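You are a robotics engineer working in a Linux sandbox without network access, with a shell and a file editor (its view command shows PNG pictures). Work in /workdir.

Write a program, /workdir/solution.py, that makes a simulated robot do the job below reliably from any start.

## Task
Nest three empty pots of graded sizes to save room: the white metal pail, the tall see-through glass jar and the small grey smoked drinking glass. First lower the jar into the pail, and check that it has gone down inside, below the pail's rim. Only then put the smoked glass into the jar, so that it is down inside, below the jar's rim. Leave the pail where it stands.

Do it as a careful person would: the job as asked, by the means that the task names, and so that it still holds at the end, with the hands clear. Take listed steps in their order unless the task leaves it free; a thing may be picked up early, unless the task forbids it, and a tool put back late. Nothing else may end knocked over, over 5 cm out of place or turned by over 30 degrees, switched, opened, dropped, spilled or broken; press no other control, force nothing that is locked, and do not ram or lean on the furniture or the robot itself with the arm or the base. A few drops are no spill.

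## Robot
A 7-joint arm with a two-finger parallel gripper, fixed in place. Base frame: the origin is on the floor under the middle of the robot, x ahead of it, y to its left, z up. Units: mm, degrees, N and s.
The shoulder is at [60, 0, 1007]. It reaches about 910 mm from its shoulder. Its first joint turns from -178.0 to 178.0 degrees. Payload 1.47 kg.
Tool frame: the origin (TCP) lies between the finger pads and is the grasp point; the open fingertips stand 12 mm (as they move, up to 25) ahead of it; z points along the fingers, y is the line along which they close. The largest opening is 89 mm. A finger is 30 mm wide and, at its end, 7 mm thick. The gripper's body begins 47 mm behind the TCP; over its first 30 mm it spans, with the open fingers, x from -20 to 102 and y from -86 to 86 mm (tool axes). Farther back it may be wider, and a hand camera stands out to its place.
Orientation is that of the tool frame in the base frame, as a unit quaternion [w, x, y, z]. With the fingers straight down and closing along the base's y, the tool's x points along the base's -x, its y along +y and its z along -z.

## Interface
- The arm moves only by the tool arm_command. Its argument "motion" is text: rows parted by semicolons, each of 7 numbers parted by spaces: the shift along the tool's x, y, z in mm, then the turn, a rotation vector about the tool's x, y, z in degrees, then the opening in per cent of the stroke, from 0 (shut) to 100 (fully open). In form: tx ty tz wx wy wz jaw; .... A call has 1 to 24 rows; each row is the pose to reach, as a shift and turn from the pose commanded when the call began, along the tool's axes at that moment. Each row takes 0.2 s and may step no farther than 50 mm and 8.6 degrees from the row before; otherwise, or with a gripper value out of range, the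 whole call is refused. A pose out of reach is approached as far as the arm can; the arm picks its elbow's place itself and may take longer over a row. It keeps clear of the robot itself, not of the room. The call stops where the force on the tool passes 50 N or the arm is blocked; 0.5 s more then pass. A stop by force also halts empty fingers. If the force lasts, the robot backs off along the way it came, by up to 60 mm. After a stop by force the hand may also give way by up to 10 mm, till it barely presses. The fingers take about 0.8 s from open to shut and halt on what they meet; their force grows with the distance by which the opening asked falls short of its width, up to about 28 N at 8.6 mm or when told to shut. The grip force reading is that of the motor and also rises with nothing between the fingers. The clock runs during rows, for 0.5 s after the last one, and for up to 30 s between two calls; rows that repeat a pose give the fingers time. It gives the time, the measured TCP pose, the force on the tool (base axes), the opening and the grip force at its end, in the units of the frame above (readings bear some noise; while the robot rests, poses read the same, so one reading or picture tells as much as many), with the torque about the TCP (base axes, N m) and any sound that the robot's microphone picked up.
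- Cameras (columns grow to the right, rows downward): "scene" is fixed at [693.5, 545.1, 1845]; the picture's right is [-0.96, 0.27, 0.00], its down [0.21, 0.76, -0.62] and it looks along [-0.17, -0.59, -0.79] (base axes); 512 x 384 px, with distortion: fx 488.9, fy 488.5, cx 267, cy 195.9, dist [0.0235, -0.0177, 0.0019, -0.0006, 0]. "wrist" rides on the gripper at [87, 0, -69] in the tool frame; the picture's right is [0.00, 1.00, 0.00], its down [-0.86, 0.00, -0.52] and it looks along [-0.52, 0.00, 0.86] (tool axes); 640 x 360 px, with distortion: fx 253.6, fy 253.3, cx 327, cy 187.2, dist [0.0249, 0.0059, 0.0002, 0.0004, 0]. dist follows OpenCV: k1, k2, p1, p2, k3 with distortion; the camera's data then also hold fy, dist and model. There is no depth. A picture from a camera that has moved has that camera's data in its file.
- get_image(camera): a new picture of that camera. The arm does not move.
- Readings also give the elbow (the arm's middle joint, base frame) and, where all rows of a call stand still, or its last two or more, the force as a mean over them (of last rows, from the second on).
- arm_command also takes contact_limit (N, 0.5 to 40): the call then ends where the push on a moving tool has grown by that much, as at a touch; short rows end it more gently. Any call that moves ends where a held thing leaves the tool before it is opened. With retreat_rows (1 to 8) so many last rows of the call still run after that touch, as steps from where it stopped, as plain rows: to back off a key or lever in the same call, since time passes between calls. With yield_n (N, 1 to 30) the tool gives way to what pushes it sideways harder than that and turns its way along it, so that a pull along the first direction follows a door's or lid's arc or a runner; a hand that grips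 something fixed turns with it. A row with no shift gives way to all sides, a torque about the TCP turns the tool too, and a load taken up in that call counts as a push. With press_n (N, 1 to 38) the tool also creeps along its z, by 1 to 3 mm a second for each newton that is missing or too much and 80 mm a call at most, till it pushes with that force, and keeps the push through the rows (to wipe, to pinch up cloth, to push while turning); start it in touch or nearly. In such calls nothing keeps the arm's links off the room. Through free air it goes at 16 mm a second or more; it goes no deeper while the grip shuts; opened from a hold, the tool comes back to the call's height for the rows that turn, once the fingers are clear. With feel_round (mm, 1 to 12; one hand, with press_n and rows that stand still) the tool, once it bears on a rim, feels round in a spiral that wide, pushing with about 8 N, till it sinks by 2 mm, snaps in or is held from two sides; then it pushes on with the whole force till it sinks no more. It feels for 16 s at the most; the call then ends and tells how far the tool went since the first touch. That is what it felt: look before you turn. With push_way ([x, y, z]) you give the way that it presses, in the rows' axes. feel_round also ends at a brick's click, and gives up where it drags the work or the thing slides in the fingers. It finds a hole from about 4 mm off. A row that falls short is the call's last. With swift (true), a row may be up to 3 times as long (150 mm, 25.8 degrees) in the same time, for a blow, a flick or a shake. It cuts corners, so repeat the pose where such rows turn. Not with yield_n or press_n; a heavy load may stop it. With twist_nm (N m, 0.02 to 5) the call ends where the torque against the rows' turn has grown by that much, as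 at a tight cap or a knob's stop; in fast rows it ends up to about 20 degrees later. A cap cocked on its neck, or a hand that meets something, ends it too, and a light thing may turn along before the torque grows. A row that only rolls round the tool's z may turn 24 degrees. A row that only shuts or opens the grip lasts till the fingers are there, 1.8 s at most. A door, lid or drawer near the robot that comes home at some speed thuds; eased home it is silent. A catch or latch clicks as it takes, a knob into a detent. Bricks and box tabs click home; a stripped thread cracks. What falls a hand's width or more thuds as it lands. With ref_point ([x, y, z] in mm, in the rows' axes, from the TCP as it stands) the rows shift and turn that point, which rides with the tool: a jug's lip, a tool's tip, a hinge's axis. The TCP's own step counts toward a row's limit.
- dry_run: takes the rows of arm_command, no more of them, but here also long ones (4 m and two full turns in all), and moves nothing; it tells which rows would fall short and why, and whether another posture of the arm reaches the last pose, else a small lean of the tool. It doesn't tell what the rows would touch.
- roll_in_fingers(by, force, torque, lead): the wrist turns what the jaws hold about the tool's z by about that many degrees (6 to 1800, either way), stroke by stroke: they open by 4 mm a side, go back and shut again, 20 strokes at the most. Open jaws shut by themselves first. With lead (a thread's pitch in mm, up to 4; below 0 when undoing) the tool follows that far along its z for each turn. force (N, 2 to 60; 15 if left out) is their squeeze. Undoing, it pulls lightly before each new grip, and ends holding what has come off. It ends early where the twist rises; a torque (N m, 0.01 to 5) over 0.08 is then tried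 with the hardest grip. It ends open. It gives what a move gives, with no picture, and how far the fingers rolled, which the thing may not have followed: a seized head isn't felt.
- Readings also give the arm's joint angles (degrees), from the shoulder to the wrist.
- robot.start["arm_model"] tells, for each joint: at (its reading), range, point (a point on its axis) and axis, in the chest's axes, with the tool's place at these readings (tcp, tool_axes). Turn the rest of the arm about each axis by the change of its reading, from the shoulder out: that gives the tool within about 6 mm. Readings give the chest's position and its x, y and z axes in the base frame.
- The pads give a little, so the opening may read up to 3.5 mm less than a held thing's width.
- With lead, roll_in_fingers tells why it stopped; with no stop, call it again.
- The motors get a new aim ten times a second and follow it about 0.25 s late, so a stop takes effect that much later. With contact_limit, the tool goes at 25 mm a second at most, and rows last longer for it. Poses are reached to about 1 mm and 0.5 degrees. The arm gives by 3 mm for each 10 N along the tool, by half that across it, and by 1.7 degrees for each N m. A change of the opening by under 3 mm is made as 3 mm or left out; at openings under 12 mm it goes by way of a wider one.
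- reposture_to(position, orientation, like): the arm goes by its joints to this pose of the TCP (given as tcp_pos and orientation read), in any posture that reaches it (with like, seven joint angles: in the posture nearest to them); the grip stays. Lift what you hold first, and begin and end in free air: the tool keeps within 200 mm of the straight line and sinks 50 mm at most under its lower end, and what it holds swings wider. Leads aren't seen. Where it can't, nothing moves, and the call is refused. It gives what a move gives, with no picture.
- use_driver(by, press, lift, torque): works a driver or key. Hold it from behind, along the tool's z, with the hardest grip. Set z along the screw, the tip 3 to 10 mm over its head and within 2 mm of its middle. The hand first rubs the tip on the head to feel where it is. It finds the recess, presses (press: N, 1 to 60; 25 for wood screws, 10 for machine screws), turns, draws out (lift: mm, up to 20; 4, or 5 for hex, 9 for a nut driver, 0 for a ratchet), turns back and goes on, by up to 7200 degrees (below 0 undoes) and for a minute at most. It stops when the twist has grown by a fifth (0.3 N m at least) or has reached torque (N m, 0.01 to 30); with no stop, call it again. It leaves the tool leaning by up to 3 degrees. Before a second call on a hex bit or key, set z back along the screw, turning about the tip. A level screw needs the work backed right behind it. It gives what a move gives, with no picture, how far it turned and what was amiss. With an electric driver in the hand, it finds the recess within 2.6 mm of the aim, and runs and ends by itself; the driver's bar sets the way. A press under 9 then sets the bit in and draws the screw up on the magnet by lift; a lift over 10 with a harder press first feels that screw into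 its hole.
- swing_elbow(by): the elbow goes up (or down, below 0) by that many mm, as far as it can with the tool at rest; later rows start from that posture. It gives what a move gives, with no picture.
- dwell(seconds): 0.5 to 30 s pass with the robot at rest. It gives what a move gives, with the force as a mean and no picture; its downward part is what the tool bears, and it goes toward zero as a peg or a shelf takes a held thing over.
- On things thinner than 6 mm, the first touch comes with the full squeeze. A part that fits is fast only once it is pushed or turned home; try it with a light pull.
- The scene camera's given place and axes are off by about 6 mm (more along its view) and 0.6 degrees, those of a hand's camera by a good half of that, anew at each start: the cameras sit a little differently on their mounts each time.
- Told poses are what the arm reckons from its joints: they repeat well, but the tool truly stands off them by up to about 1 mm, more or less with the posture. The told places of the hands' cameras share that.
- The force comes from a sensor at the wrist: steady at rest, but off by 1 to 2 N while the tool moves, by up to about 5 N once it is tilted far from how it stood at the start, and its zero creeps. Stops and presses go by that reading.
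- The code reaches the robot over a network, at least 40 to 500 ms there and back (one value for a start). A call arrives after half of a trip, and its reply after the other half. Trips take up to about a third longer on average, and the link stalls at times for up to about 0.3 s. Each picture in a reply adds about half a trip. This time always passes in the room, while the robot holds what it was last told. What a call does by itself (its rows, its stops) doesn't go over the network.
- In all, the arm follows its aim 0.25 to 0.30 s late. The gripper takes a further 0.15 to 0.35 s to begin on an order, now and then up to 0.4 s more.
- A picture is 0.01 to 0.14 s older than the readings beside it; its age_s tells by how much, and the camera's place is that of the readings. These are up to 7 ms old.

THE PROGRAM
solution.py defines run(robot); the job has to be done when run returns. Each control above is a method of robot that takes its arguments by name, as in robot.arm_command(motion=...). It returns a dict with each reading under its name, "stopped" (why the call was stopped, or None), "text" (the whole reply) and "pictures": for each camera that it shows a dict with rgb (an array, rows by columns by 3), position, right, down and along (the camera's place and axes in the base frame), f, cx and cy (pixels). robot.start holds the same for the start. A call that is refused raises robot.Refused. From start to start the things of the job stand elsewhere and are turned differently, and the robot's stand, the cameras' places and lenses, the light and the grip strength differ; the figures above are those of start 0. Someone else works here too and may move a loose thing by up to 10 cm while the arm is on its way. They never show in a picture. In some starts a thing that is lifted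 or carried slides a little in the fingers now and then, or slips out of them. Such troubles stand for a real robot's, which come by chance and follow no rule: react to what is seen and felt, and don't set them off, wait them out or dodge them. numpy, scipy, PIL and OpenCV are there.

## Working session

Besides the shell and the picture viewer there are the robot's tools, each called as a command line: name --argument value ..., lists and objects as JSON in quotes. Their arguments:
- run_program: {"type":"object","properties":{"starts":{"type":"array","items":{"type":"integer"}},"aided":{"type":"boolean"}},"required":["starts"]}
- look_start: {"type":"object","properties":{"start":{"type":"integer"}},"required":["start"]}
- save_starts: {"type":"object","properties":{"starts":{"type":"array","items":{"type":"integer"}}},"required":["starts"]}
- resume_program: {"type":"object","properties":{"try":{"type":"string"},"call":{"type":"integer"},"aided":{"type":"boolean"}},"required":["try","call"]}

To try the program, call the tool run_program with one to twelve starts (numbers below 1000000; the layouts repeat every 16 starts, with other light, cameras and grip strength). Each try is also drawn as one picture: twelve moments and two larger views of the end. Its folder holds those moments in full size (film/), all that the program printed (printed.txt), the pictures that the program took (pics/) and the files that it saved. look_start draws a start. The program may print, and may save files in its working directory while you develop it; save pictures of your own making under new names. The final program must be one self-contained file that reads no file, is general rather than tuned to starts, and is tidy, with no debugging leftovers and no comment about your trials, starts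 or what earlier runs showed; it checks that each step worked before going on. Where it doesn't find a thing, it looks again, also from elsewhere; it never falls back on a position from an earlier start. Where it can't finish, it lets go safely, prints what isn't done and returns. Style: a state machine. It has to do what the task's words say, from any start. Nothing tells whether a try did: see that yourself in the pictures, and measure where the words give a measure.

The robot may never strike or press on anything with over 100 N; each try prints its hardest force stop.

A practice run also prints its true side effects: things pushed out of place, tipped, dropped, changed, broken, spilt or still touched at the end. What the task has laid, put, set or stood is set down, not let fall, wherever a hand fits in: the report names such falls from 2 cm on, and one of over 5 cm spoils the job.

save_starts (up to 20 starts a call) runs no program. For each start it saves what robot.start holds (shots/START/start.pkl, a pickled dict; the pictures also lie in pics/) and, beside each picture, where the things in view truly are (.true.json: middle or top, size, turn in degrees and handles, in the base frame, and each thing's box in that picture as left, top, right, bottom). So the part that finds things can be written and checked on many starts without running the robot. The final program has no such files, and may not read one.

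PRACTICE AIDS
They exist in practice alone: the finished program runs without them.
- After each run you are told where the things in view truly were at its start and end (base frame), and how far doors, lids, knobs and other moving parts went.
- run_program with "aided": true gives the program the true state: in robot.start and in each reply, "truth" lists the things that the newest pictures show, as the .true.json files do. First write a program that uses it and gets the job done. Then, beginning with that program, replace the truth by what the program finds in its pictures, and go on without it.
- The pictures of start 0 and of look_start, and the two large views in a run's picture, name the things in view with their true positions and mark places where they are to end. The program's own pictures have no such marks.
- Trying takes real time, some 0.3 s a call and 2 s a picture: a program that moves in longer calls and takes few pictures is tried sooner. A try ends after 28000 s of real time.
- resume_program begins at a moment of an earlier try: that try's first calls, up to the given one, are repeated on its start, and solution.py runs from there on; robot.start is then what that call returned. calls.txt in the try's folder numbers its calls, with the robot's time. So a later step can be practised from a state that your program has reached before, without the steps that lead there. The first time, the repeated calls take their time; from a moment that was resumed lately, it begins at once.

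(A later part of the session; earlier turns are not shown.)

View /workdir/dev/v/scene0.png

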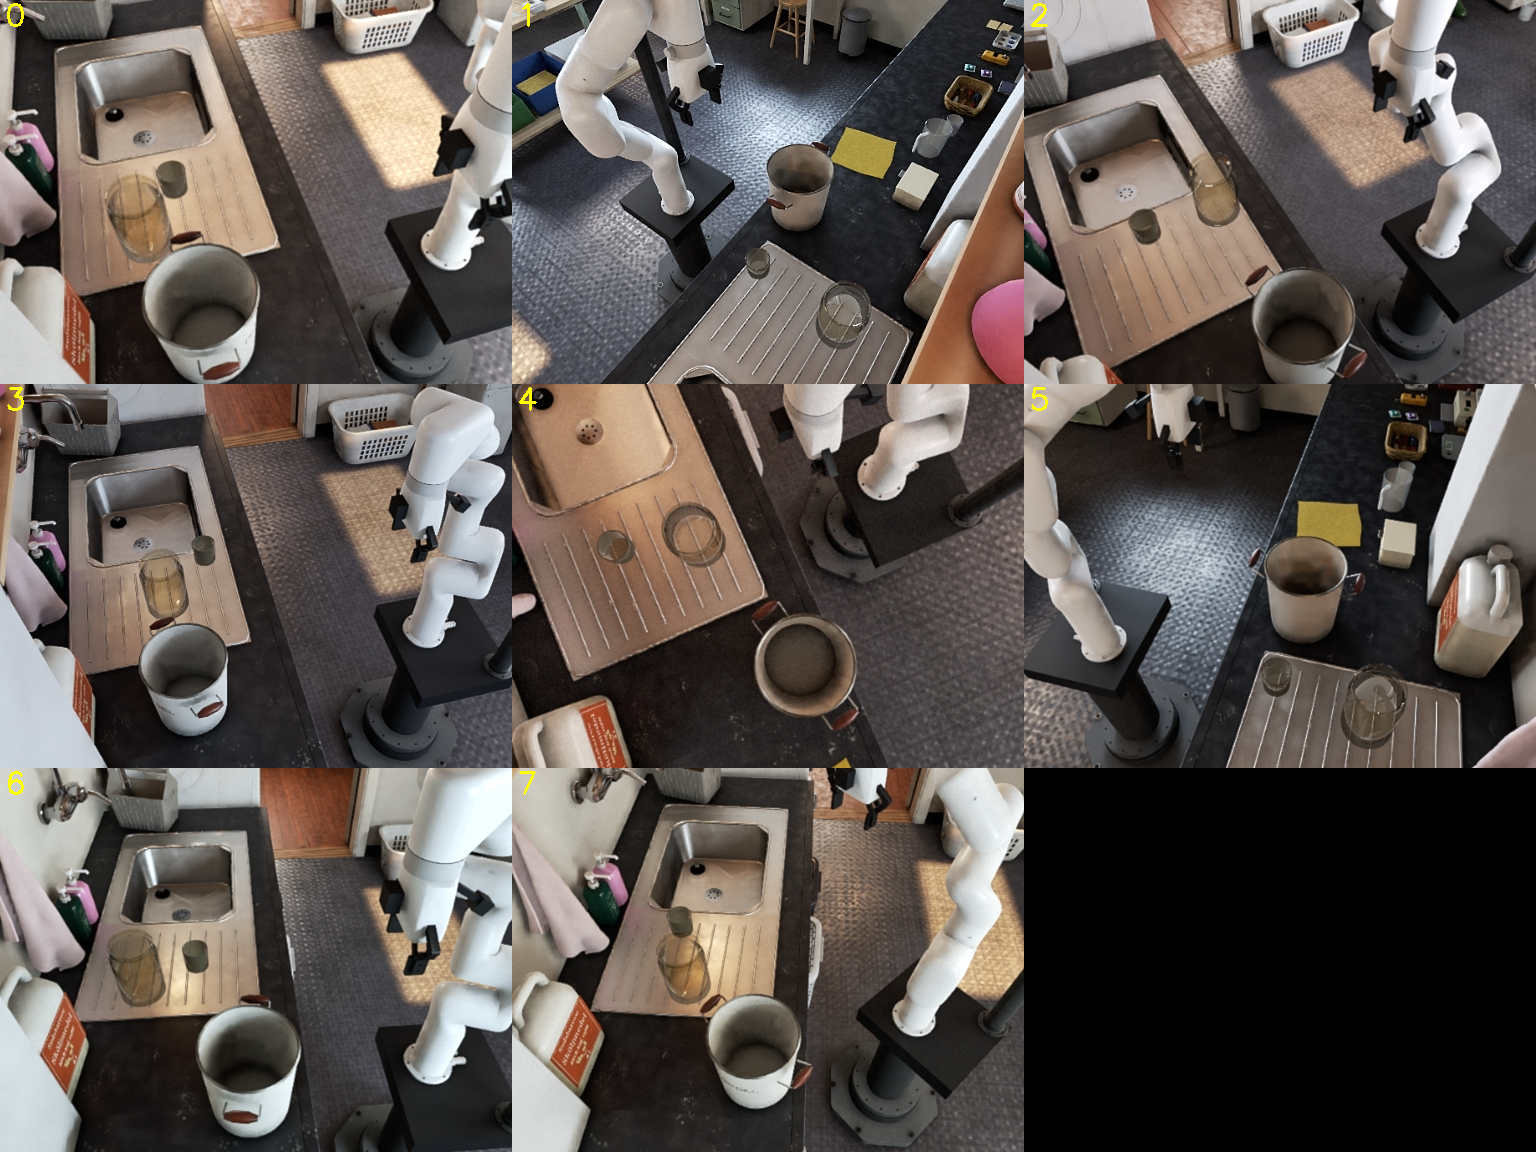

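View /workdir/dev/v/scene1.png

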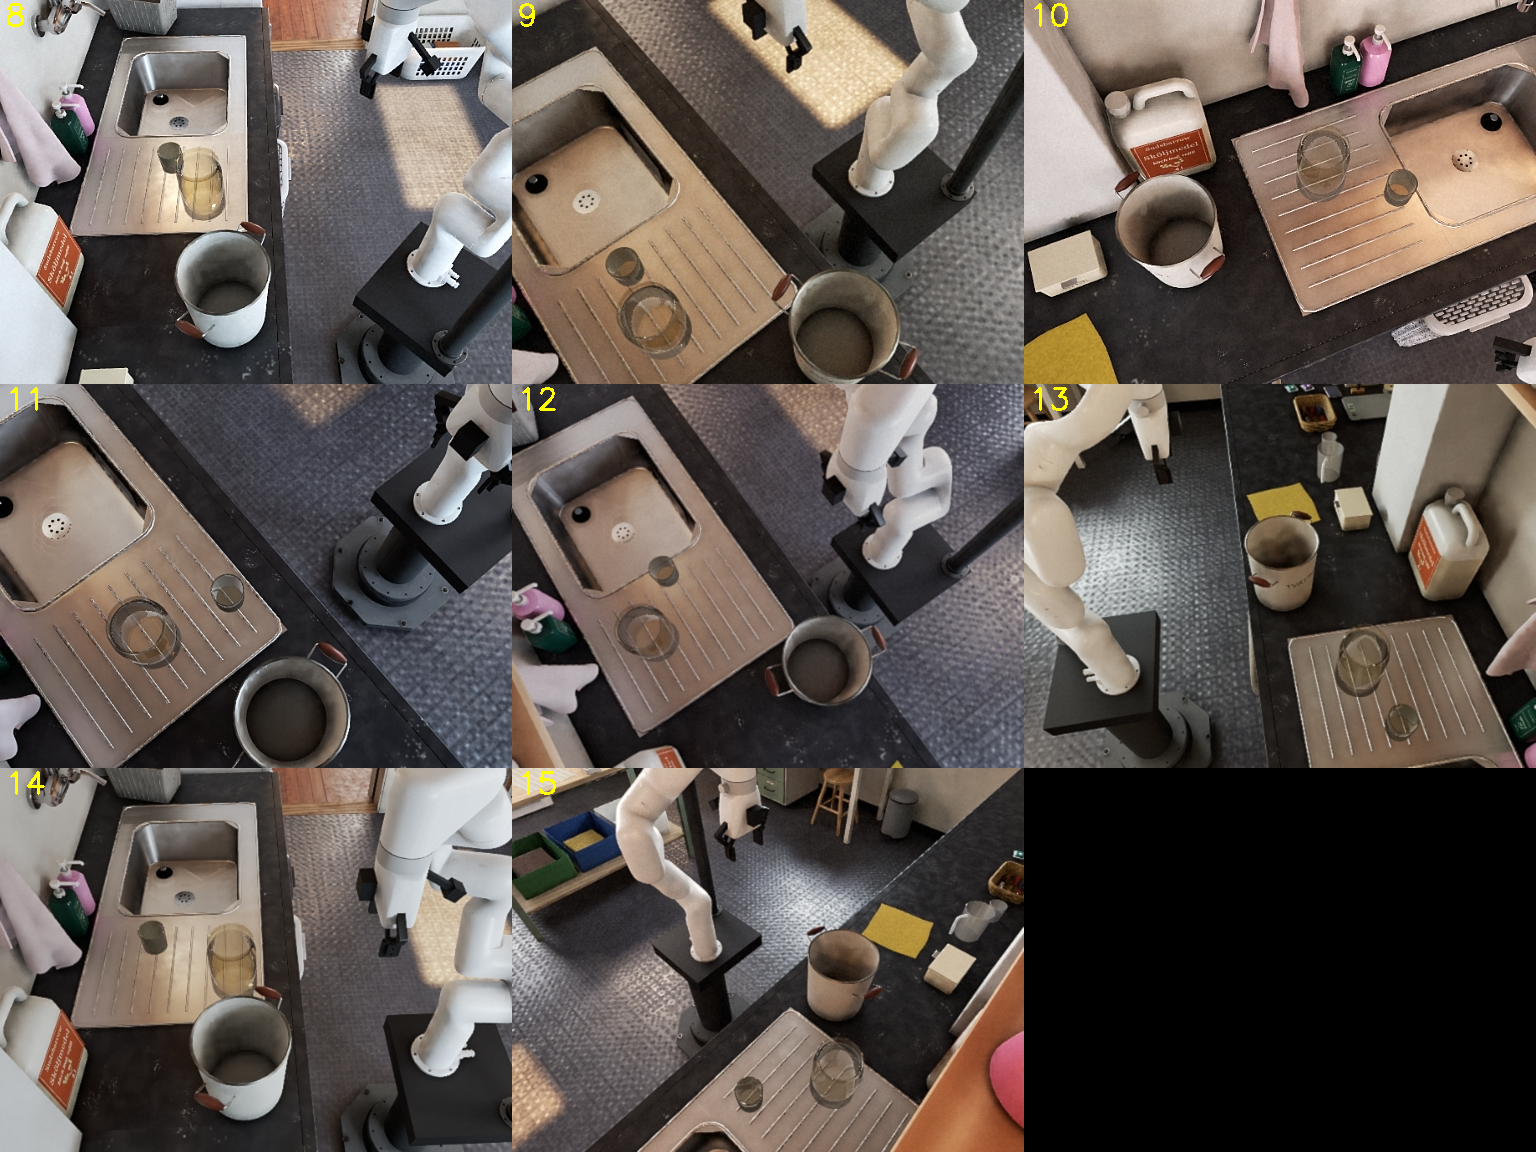

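View /workdir/dev/v/wrist0.png

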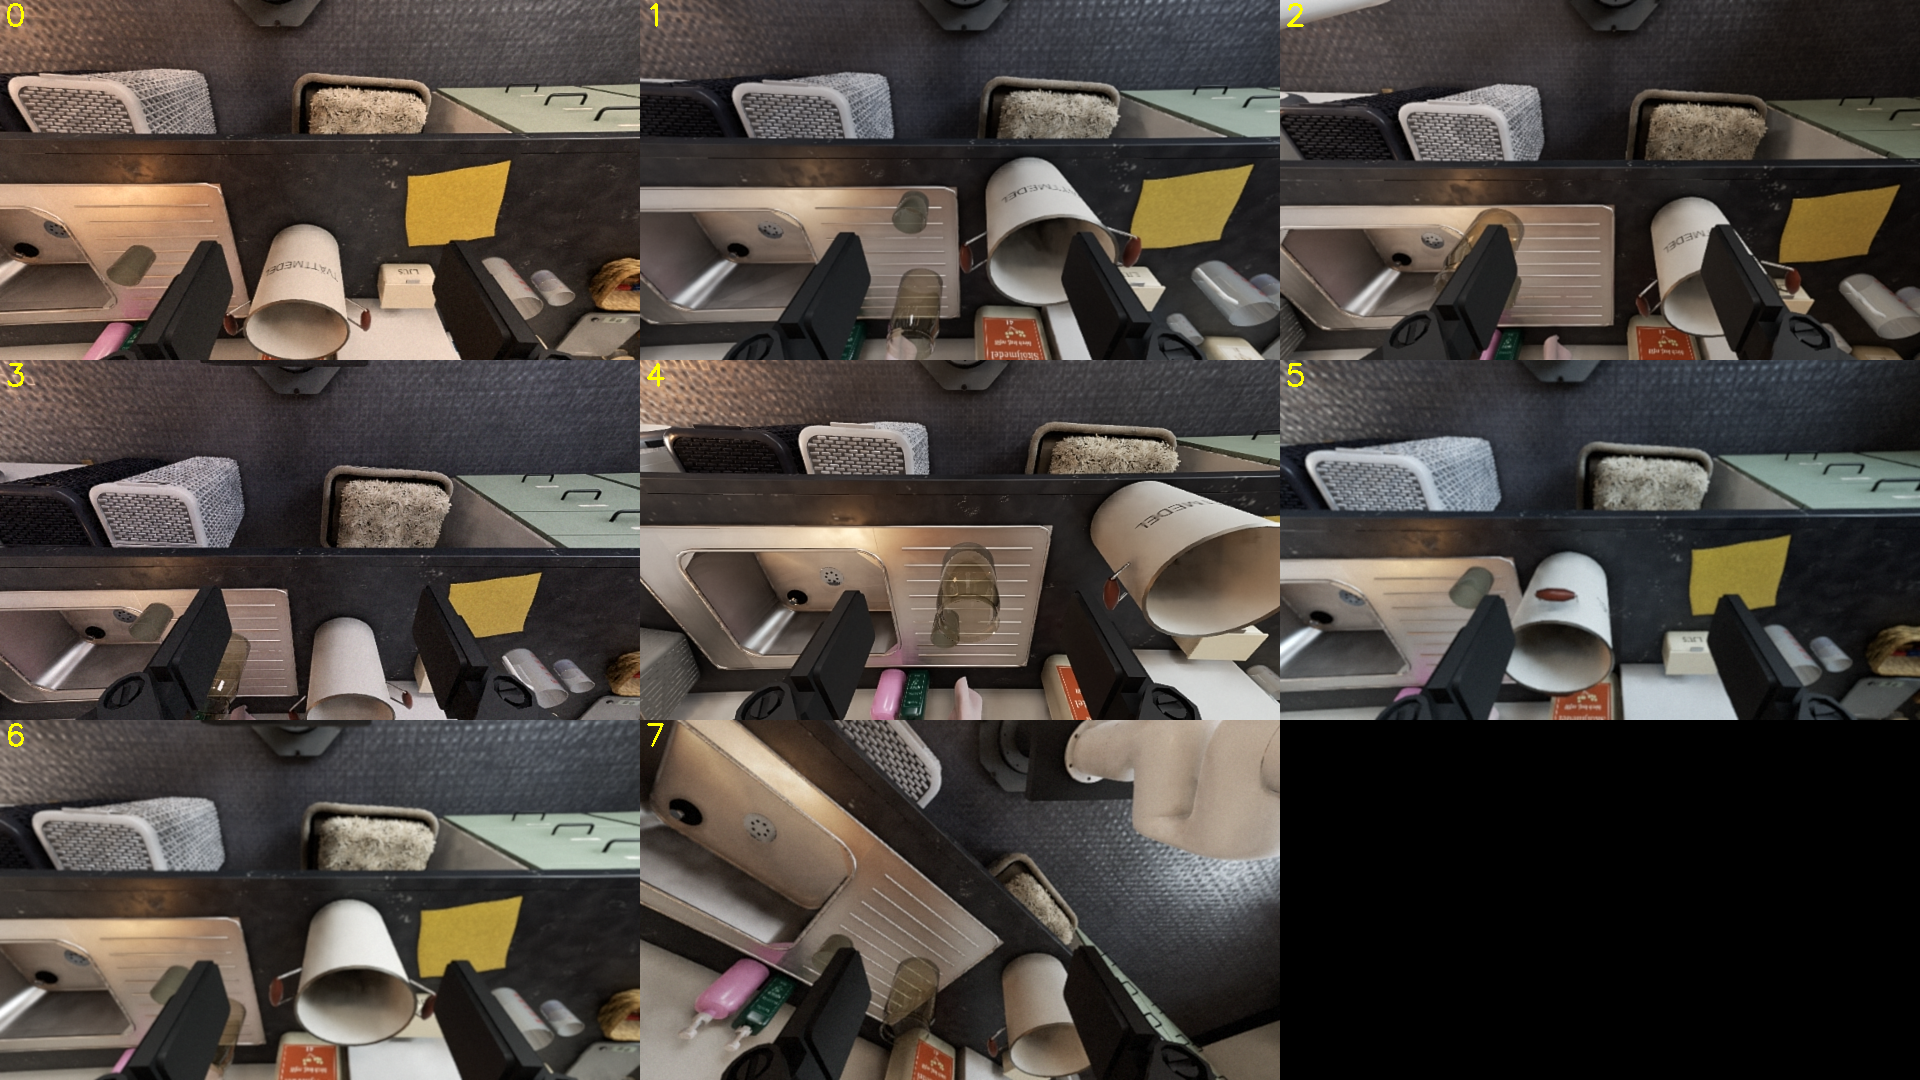

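```bash
cd /workdir && cat > dev/lib0.py <<'E'
import numpy as np, cv2, json, pickle
from scipy.spatial.transform import Rotation as Rot, Slerp

def quat_R(q):
    return Rot.from_quat([q[1], q[2], q[3], q[0]]).as_matrix()
def R_quat(R):
    x, y, z, w = Rot.from_matrix(R).as_quat()
    return [float(w), float(x), float(y), float(z)]
def frame(az, tilt=0.0, roll=0.0):
    """fingers down, tool x toward azimuth az; tilt swings the fingers toward az; roll about tool z"""
    a = np.radians(az)
    x = np.array([np.cos(a), np.sin(a), 0]); z = np.array([0, 0, -1.0]); y = np.cross(z, x)
    R = np.c_[x, y, z]
    return R @ Rot.from_euler('y', tilt, degrees=True).as_matrix() @ Rot.from_euler('z', roll, degrees=True).as_matrix()

class Arm:
    def __init__(s, robot):
        s.r = robot; s.last = robot.start; s.jaw = 100 if robot.start['finger_gap'] > 80 else 0
    @property
    def p(s): return np.array(s.last['tcp_pos'], float)
    @property
    def R(s): return quat_R(s.last['orientation'])
    def go(s, p, R=None, jaw=None, step=40, turn=7.5, hold=0, **kw):
        p = np.array(p, float); R = s.R if R is None else R
        if jaw is not None: s.jaw = jaw
        while True:
            p0, R0 = s.p, s.R
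            d = R0.T @ (p - p0); w = Rot.from_matrix(R0.T @ R).as_rotvec(degrees=True)
            n = max(1, int(np.ceil(max(np.linalg.norm(d) / step, np.linalg.norm(w) / turn))))
            m = min(n, 24 - hold)
            rows = [np.r_[d * k / n, w * k / n, s.jaw] for k in range(1, m + 1)]
            if m == n: rows += [rows[-1]] * hold
            s.last = s.r.arm_command(motion='; '.join(' '.join('%.2f' % v for v in r) for r in rows), **kw)
            if m == n or s.last['stopped'] or np.linalg.norm(s.p - p0) + np.degrees(Rot.from_matrix(R0.T @ s.R).magnitude()) < 2: return s.last
    def grip(s, jaw):
        s.jaw = jaw
        s.last = s.r.arm_command(motion='; '.join(['0 0 0 0 0 0 %.1f' % jaw] * 3))
        return s.last
    def show(s, tag=''):
        l = s.last
        print(tag, 't', l['time_s'], 'p', l['tcp_pos'], 'F', l['ft_force'], 'T', l['wrist_torque'], 'gap', l['finger_gap'], l['gripper_force'], 'q', l.get('joint angles'), 'stop', l['stopped'])
E
cat > dev/e1.py <<'E'
def run(robot):
    a = Arm(robot)
    T = {t['name']: np.array(t['centre']) for t in robot.start['truth']} if isinstance(robot.start['truth'], list) else None
    print(robot.start['truth'])
    jar = np.array([557., 13, 1013]); gl = np.array([726., -42, 961]); pail = np.array([456., 342, 1028])
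    def quat(R): return R_quat(R)
    # roll so that the camera is on the far side
    a.go([380, 0, 1320], frame(0, 0, 90) if False else frame(90)); a.show('a')
    print(a.last['text']); print(a.last.keys(), a.last['pictures'].keys())
    a.go([380, 0, 1320], frame(0)); a.show('b')
    a.grip(0); a.show('shut')
    def campose(c, R): return np.array(c) - R @ np.array([87, 0, -69.])
    R = frame(0, 31)
    a.go(campose([jar[0], jar[1], 1260], R), R); a.show('over jar'); robot.get_image(camera='wrist'); robot.get_image(camera='scene')
    a.go(campose([gl[0], gl[1], 1200], R), R); a.show('over glass'); robot.get_image(camera='wrist')
    a.go(campose([gl[0], gl[1], 1110], R), R); a.show('over glass'); robot.get_image(camera='wrist')
    a.go(campose([gl[0], gl[1], 1300], R), R)
    R = frame(35, 31)
    a.go(campose([pail[0], pail[1], 1330], R), R); a.show('over pail'); robot.get_image(camera='wrist')
    # gripper before the scene camera
    R = frame(30, 90)
    a.go([520, 200, 1600], R); a.show('show'); robot.get_image(camera='scene')
    R = frame(30, 90, 90)
    a.go([520, 200, 1600], R); a.show('show'); robot.get_image(camera='scene')
E
cat dev/lib0.py dev/e1.py > solution.py
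```

```text
(no output)
```

run_program --starts '[4]' --aided true

```text
start 4: the program ran to its end; ended at 26 s after 17 calls; force stops 0; side effects: none; picture: runs/002_start4/film.png
truly, at the start (base frame, mm): tall glass jar middle [557.0, 13.0, 1013.0], turned -156.0 degrees; detergent pail middle [456.0, 342.0, 1028.0], turned -77.0 degrees; smoked glass middle [726.0, -42.0, 961.0], turned 44.0 degrees
truly, at the end (base frame, mm): tall glass jar middle [577.0, -143.0, 981.0], turned -98.0 degrees; detergent pail middle [456.0, 342.0, 1028.0], turned -77.0 degrees; smoked glass middle [728.0, -41.0, 961.0], turned 44.0 degrees; wool wash bottle middle [905.0, 295.0, 1686.0], turned -85.0 degrees; wool wash bottle cap middle [905.0, 295.0, 1788.0], turned -85.0 degrees
.0, 13.0, 1013.0], 'size': [114.0, 109.0, 172.0], 'yaw': -156.0, 'tilt': 0, 'foot_top_z': [927.0, 1099.0]}, {'name': 'detergent pail', 'centre': [456.0, 342.0, 1028.0], 'size': [270.0, 184.0, 205.0], 'yaw': -77.0, 'tilt': 0, 'foot_top_z': [925.0, 1130.0], 'handles': [[428.0, 464.0, 1110.0], [484.0, 220.0, 1110.0]]}, {'name': 'smoked glass', 'centre': [726.0, -42.0, 961.0], 'size': [68.0, 68.0, 68.0], 'yaw': 44.0, 'tilt': 0, 'foot_top_z': [927.0, 995.0]}]
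a t 3.0 p [379.8, 0.0, 1320.3] F [0.1, 0.1, 0.0] T [-0.02, 0.01, 0.0] gap 88.8 0.0 q [59.4, -12.3, -43.4, 61.8, -10.6, 127.0, -79.6] stop None
time_s: 3.0
tcp_pos: [379.8, 0.0, 1320.3]
orientation: [-0.001, 0.708, 0.707, -0.002]
ft_force: [0.1, 0.1, 0.0]
wrist_torque: [-0.02, 0.01, 0.0]
finger_gap: 88.8
gripper_force: 0.0
joint angles: [59.4, -12.3, -43.4, 61.8, -10.6, 127.0, -79.6]
elbow: [78.1, -40.0, 1300.9]
joints allow a turn about the tool's z of: [260.0, -130.0]
chest position: [-0.0, 0.0, 1007.0]
chest axes: [[1.0, 0.0, 0.0], [0.0, 1.0, 0.0], [0.0, 0.0, 1.0]]
dict_keys(['stopped', 'text', 'time_s', 'tcp_pos', 'orientation', 'ft_force', 'wrist_torque', 'finger_gap', 'gripper_force', 'joint angles', 'elbow', "joints allow a turn about the tool's z of", 'chest position', 'chest axes', 'truth', 'pictures']) dict_keys([])
b t 6.0 p [380.5, 0.5, 1319.9] F [-0.1, 0.1, 0.1] T [-0.02, -0.01, 0.0] gap 88.8 0.0 q [46.0, -10.8, -34.4, 62.8, -7.8, 125.7, 7.3] stop None
shut t 8.2 p [380.5, 0.5, 1319.8] F [-0.1, 0.1, 0.0] T [-0.01, -0.01, 0.0] gap 0.0 21.1 q [46.0, -10.8, -34.4, 62.8, -7.8, 125.7, 7.2] stop None
over jar t 10.1 p [517.0, 13.3, 1155.5] F [0.2, 0.2, 0.2] T [-0.04, 0.05, -0.02] gap 0.0 21.7 q [43.0, -32.1, -30.6, 122.4, -26.0, 56.7, 21.2] stop None
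over glass t 12.1 p [688.0, -43.4, 1098.5] F [0.2, -0.2, 0.5] T [-0.04, 0.07, -0.02] gap 0.0 21.4 q [45.7, 11.3, -54.8, 98.8, 17.7, 44.6, -15.3] stop None
over glass t 13.5 p [688.5, -40.9, 1019.6] F [-1.7, 1.8, 19.8] T [-0.05, -0.08, -0.04] gap 0.0 22.3 q [45.3, 14.6, -52.8, 109.5, 26.3, 31.0, -22.3] stop None
over pail t 19.0 p [423.8, 317.2, 1227.8] F [0.2, 0.0, 0.1] T [-0.05, 0.03, -0.03] gap 0.0 21.7 q [68.2, -20.8, -19.3, 105.5, -15.0, 63.7, 16.2] stop None
show t 22.7 p [521.9, 201.6, 1599.4] F [0.2, 0.2, 0.0] T [-0.07, 0.04, -0.06] gap 0.0 21.3 q [72.3, -17.7, -36.1, 76.4, -15.5, 28.0, 3.5] stop None
show t 25.8 p [519.7, 199.9, 1599.8] F [0.0, 0.2, 0.2] T [-0.08, 0.06, -0.06] gap 0.0 21.5 q [53.2, -15.4, -23.1, 77.8, -2.3, 26.1, 86.1] stop None
```

View /workdir/runs/002_start4/film.png

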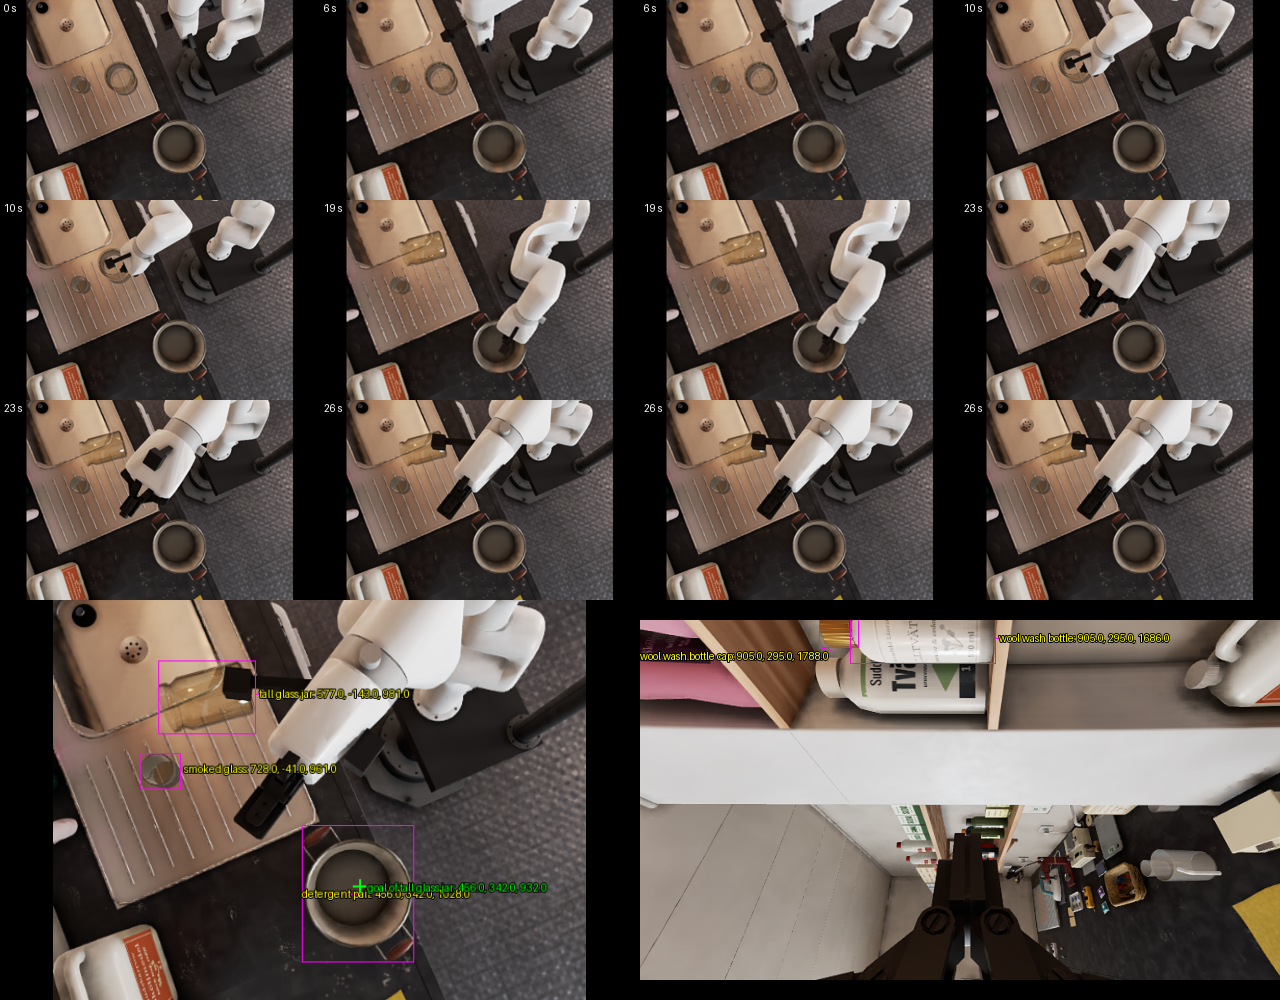

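```bash
cd /workdir && ls -R runs/002_start4 | head -70; cat runs/002_start4/calls.txt | cut -c1-200
```

```text
runs/002_start4:
calls.txt
film
film.png
pics
printed.txt
solution.py

runs/002_start4/film:
00_0s.png
01_6s.png
02_6s.png
03_10s.png
04_10s.png
05_19s.png
06_19s.png
07_23s.png
08_23s.png
09_26s.png
10_26s.png
11_26s.png

runs/002_start4/pics:
000_scene.json
000_scene.png
000_wrist.json
000_wrist.png
006_wrist.json
006_wrist.png
007_scene.json
007_scene.png
009_wrist.json
009_wrist.png
011_wrist.json
011_wrist.png
015_wrist.json
015_wrist.png
017_scene.json
017_scene.png
019_scene.json
019_scene.png
1 3.0 s arm_command
2 6.0 s arm_command
3 8.2 s arm_command
4 10.1 s arm_command
5 10.2 s get_image
6 10.3 s get_image
7 12.1 s arm_command
8 12.2 s get_image
9 13.5 s arm_command
10 13.6 s get_image
11 15.2 s arm_command
12 19.0 s arm_command
13 19.1 s get_image
14 22.7 s arm_command
15 22.8 s get_image
16 25.8 s arm_command
17 25.9 s get_image
```

```bash
cd /workdir && python3 - <<'E'
import cv2,numpy as np
P='runs/002_start4/pics/'
ims=[cv2.imread(P+n+'_wrist.png') for n in ['006','009','011','015']]
im=np.vstack([np.hstack(ims[:2]),np.hstack(ims[2:])])
cv2.imwrite('dev/v/a.png',cv2.resize(im,None,fx=1.4,fy=1.4,interpolation=cv2.INTER_CUBIC))
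ims=[cv2.imread(P+n+'_scene.png')[0:260,80:440] for n in ['017','019']]
cv2.imwrite('dev/v/b.png',cv2.resize(np.hstack(ims),None,fx=2.6,fy=2.6,interpolation=cv2.INTER_CUBIC))
E
```

```text
(no output)
```

View /workdir/dev/v/a.png

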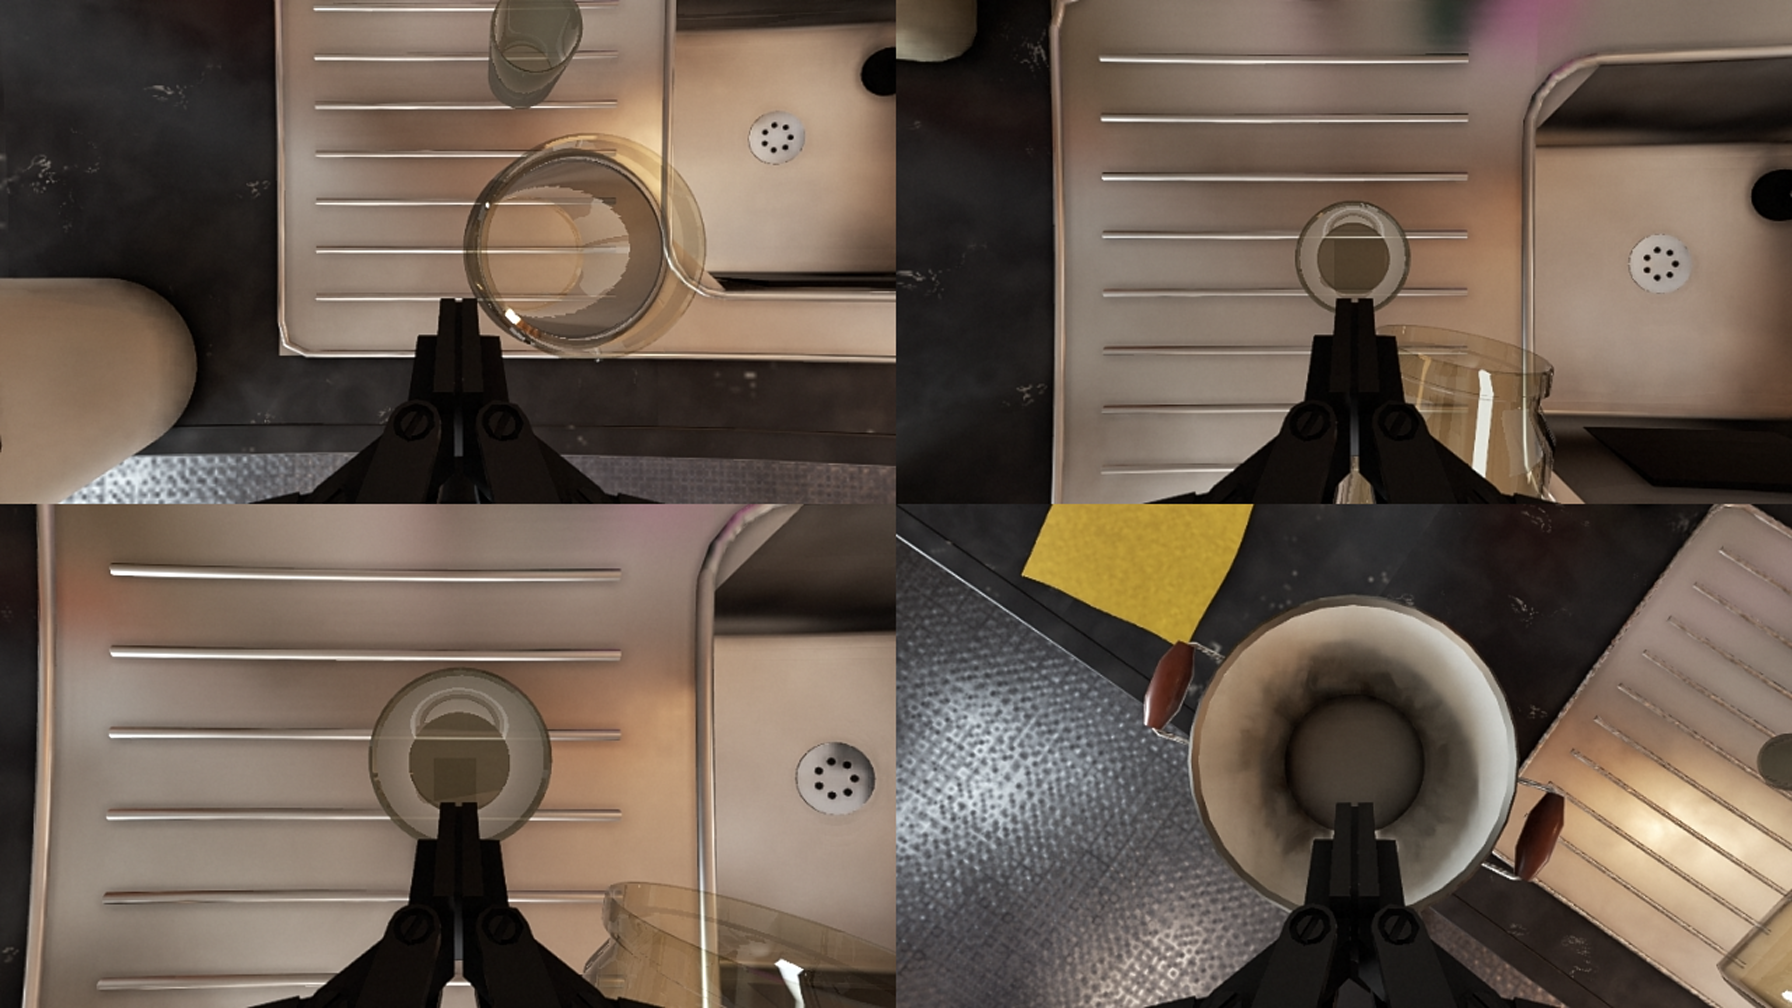

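View /workdir/dev/v/b.png

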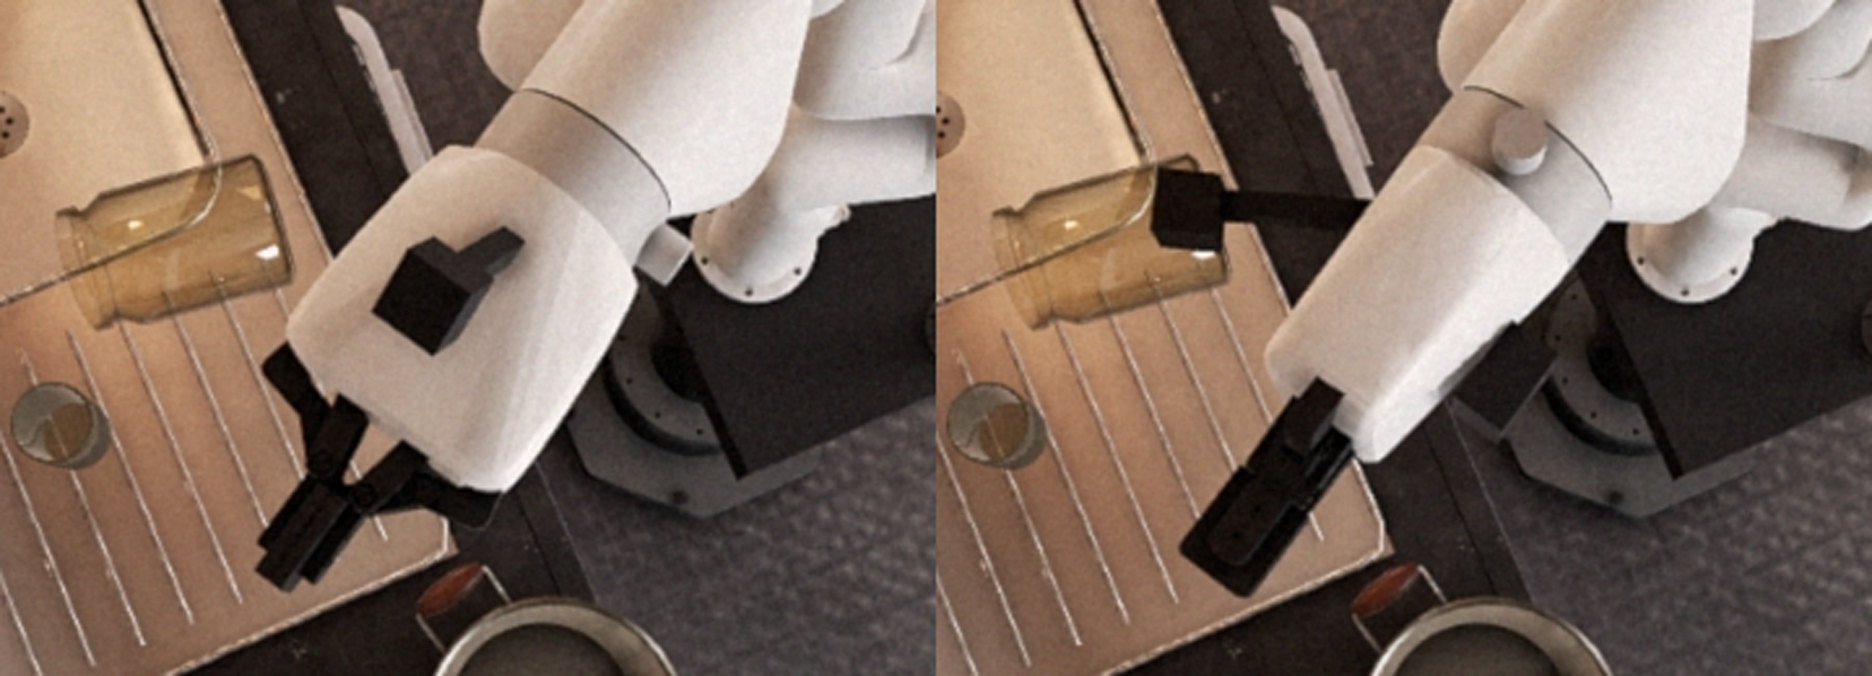

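```bash
cd /workdir && cat > dev/e2.py <<'E'
def run(robot):
    a = Arm(robot)
    def truth(name):
        for c in ('scene',):
            r = robot.get_image(camera=c)
            for t in r['truth']:
                if name in t['name']: print(t); return np.array(t['centre'], float)
    def campose(c, R): return np.array(c) - R @ np.array([87, 0, -69.])
    jar = truth('jar')
    R = frame(180 - 20, -59)
    u = np.array([np.cos(np.radians(-20)), np.sin(np.radians(-20)), 0])
    c = jar - u * 200; c[2] = 1300
    a.go(campose(c, R), R); a.show('side')
    jar = truth('jar')
    c = jar - u * 200; c[2] = 1100
    a.go(campose(c, R), R); a.show('side'); robot.get_image(camera='wrist')
    c[2] = 1010
    a.go(campose(c, R), R); a.show('side'); robot.get_image(camera='wrist')
    c[2] = 1300
    a.go(campose(c, R), R); a.show('side')
    R = frame(180 - 20, 0)
    a.go([420, -100, 1330], R); a.go([420, -100, 1330], frame(70));  a.go([420, -100, 1330], frame(-20))
    R = frame(-20, 31)
    a.go(campose([jar[0], jar[1], 1260], R), R); a.show('over jar'); robot.get_image(camera='wrist')
    a.go(campose([jar[0], jar[1], 1235], R), R); a.show('over jar'); robot.get_image(camera='wrist')
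    truth('jar')
    a.go(campose([jar[0], jar[1], 1400], R), R)
    a.grip(0)
    sc = robot.start['pictures']['scene']
    p = sc['position'] + sc['along'] * 330
    x = -sc['along']; z = np.array([1, 0.3, 0.]); z -= x * (x @ z); z /= np.linalg.norm(z)
    R = np.c_[x, np.cross(z, x), z]
    a.go(p, R); a.show('show'); robot.get_image(camera='scene')
    a.grip(12); a.show('show'); robot.get_image(camera='scene')
    a.grip(0)
    a.go(p, R @ Rot.from_euler('z', 90, degrees=True).as_matrix()); a.show('show'); robot.get_image(camera='scene')
E
cat dev/lib0.py dev/e2.py > solution.py
```

```text
(no output)
```

run_program --starts '[14]' --aided true

```text
start 14: the program ran to its end; ended at 37 s after 25 calls; force stops 0; side effects: none; picture: runs/003_start14/film.png
truly, at the start (base frame, mm): tall glass jar middle [587.0, -126.0, 1013.0], turned -81.0 degrees; detergent pail middle [564.0, 141.0, 1028.0], turned 64.0 degrees; smoked glass middle [800.0, -260.0, 961.0], turned 138.0 degrees
truly, at the end (base frame, mm): tall glass jar middle [587.0, -126.0, 1013.0], turned -81.0 degrees; detergent pail middle [564.0, 141.0, 1028.0], turned 64.0 degrees; smoked glass middle [800.0, -260.0, 961.0], turned 138.0 degrees
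{'name': 'tall glass jar', 'centre': [587.0, -126.0, 1013.0], 'size': [114.0, 109.0, 172.0], 'yaw': -81.0, 'tilt': 0, 'foot_top_z': [927.0, 1099.0]}
side t 2.9 p [496.8, -91.9, 1339.5] F [-0.1, 0.2, 0.0] T [0.04, 0.0, -0.02] gap 88.8 0.0 q [72.3, -55.5, -31.1, 111.0, -76.5, 81.3, -129.2] stop None
{'name': 'tall glass jar', 'centre': [587.0, -126.0, 1013.0], 'size': [114.0, 109.0, 172.0], 'yaw': -81.0, 'tilt': 0, 'foot_top_z': [927.0, 1099.0]}
side t 5.4 p [498.0, -94.6, 1138.2] F [-0.1, 0.2, 0.0] T [0.03, 0.01, -0.03] gap 88.8 0.0 q [63.3, -71.7, -43.7, 145.2, -94.6, 69.1, -113.3] stop None
side t 7.1 p [496.5, -92.9, 1049.3] F [-0.1, 0.0, 0.4] T [0.08, 0.04, 0.01] gap 88.8 0.0 q [60.0, -74.3, -55.0, 155.3, -107.9, 64.2, -105.3] stop None
side t 10.0 p [498.1, -92.1, 1339.0] F [0.0, 0.1, 0.2] T [0.05, 0.04, 0.01] gap 88.8 0.1 q [72.4, -55.5, -31.3, 111.1, -76.8, 81.1, -129.0] stop None
over jar t 21.2 p [550.8, -112.6, 1155.7] F [0.0, 0.4, 0.1] T [-0.02, 0.02, -0.03] gap 88.8 0.1 q [106.0, 29.7, -131.4, 114.5, 28.5, 56.3, -13.2] stop None
over jar t 22.6 p [549.8, -112.4, 1131.9] F [-0.2, 0.3, -0.2] T [-0.01, -0.04, 0.0] gap 88.8 0.1 q [106.5, 30.6, -130.7, 118.7, 30.2, 52.8, -14.3] stop None
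{'name': 'tall glass jar', 'centre': [587.0, -126.0, 1013.0], 'size': [114.0, 109.0, 172.0], 'yaw': -81.0, 'tilt': 0, 'foot_top_z': [927.0, 1099.0]}
show t 31.0 p [524.7, 258.3, 1562.9] F [0.2, -0.1, 0.6] T [0.06, 0.1, 0.02] gap 0.0 20.1 q [69.0, 27.9, -93.1, 22.2, 31.6, 78.3, -12.3] stop None
show t 33.2 p [524.9, 258.1, 1562.8] F [0.2, 0.0, 0.6] T [0.06, 0.11, 0.0] gap 10.8 0.1 q [69.1, 27.9, -93.2, 22.3, 31.6, 78.2, -12.3] stop None
show t 36.4 p [525.2, 259.2, 1562.7] F [0.0, 0.0, 0.6] T [0.05, 0.07, 0.0] gap 0.0 22.6 q [69.1, 27.9, -93.2, 22.4, 31.9, 78.1, -11.5] stop None
```

```bash
cd /workdir && ls runs/003_start14/pics; python3 - <<'E'
import cv2,numpy as np,glob
P='runs/003_start14/pics/'
fs=sorted(glob.glob(P+'*wrist.png'))[1:]
ims=[cv2.imread(f)[:,120:520] for f in fs]
im=np.vstack([np.hstack(ims[:2]),np.hstack(ims[2:])])
cv2.imwrite('dev/v/a.png',cv2.resize(im,None,fx=2,fy=2,interpolation=cv2.INTER_CUBIC))
fs=sorted(glob.glob(P+'*scene.png'))[-3:]
ims=[(255*(cv2.imread(f)[60:330,200:480]/255.)**0.5).astype(np.uint8) for f in fs]
cv2.imwrite('dev/v/b.png',cv2.resize(np.hstack(ims),None,fx=2.3,fy=2.3,interpolation=cv2.INTER_CUBIC))
E
```

```text
000_scene.json
000_scene.png
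000_wrist.json
000_wrist.png
001_scene.json
001_scene.png
003_scene.json
003_scene.png
005_wrist.json
005_wrist.png
007_wrist.json
007_wrist.png
016_wrist.json
016_wrist.png
018_wrist.json
018_wrist.png
019_scene.json
019_scene.png
024_scene.json
024_scene.png
026_scene.json
026_scene.png
029_scene.json
029_scene.png
```

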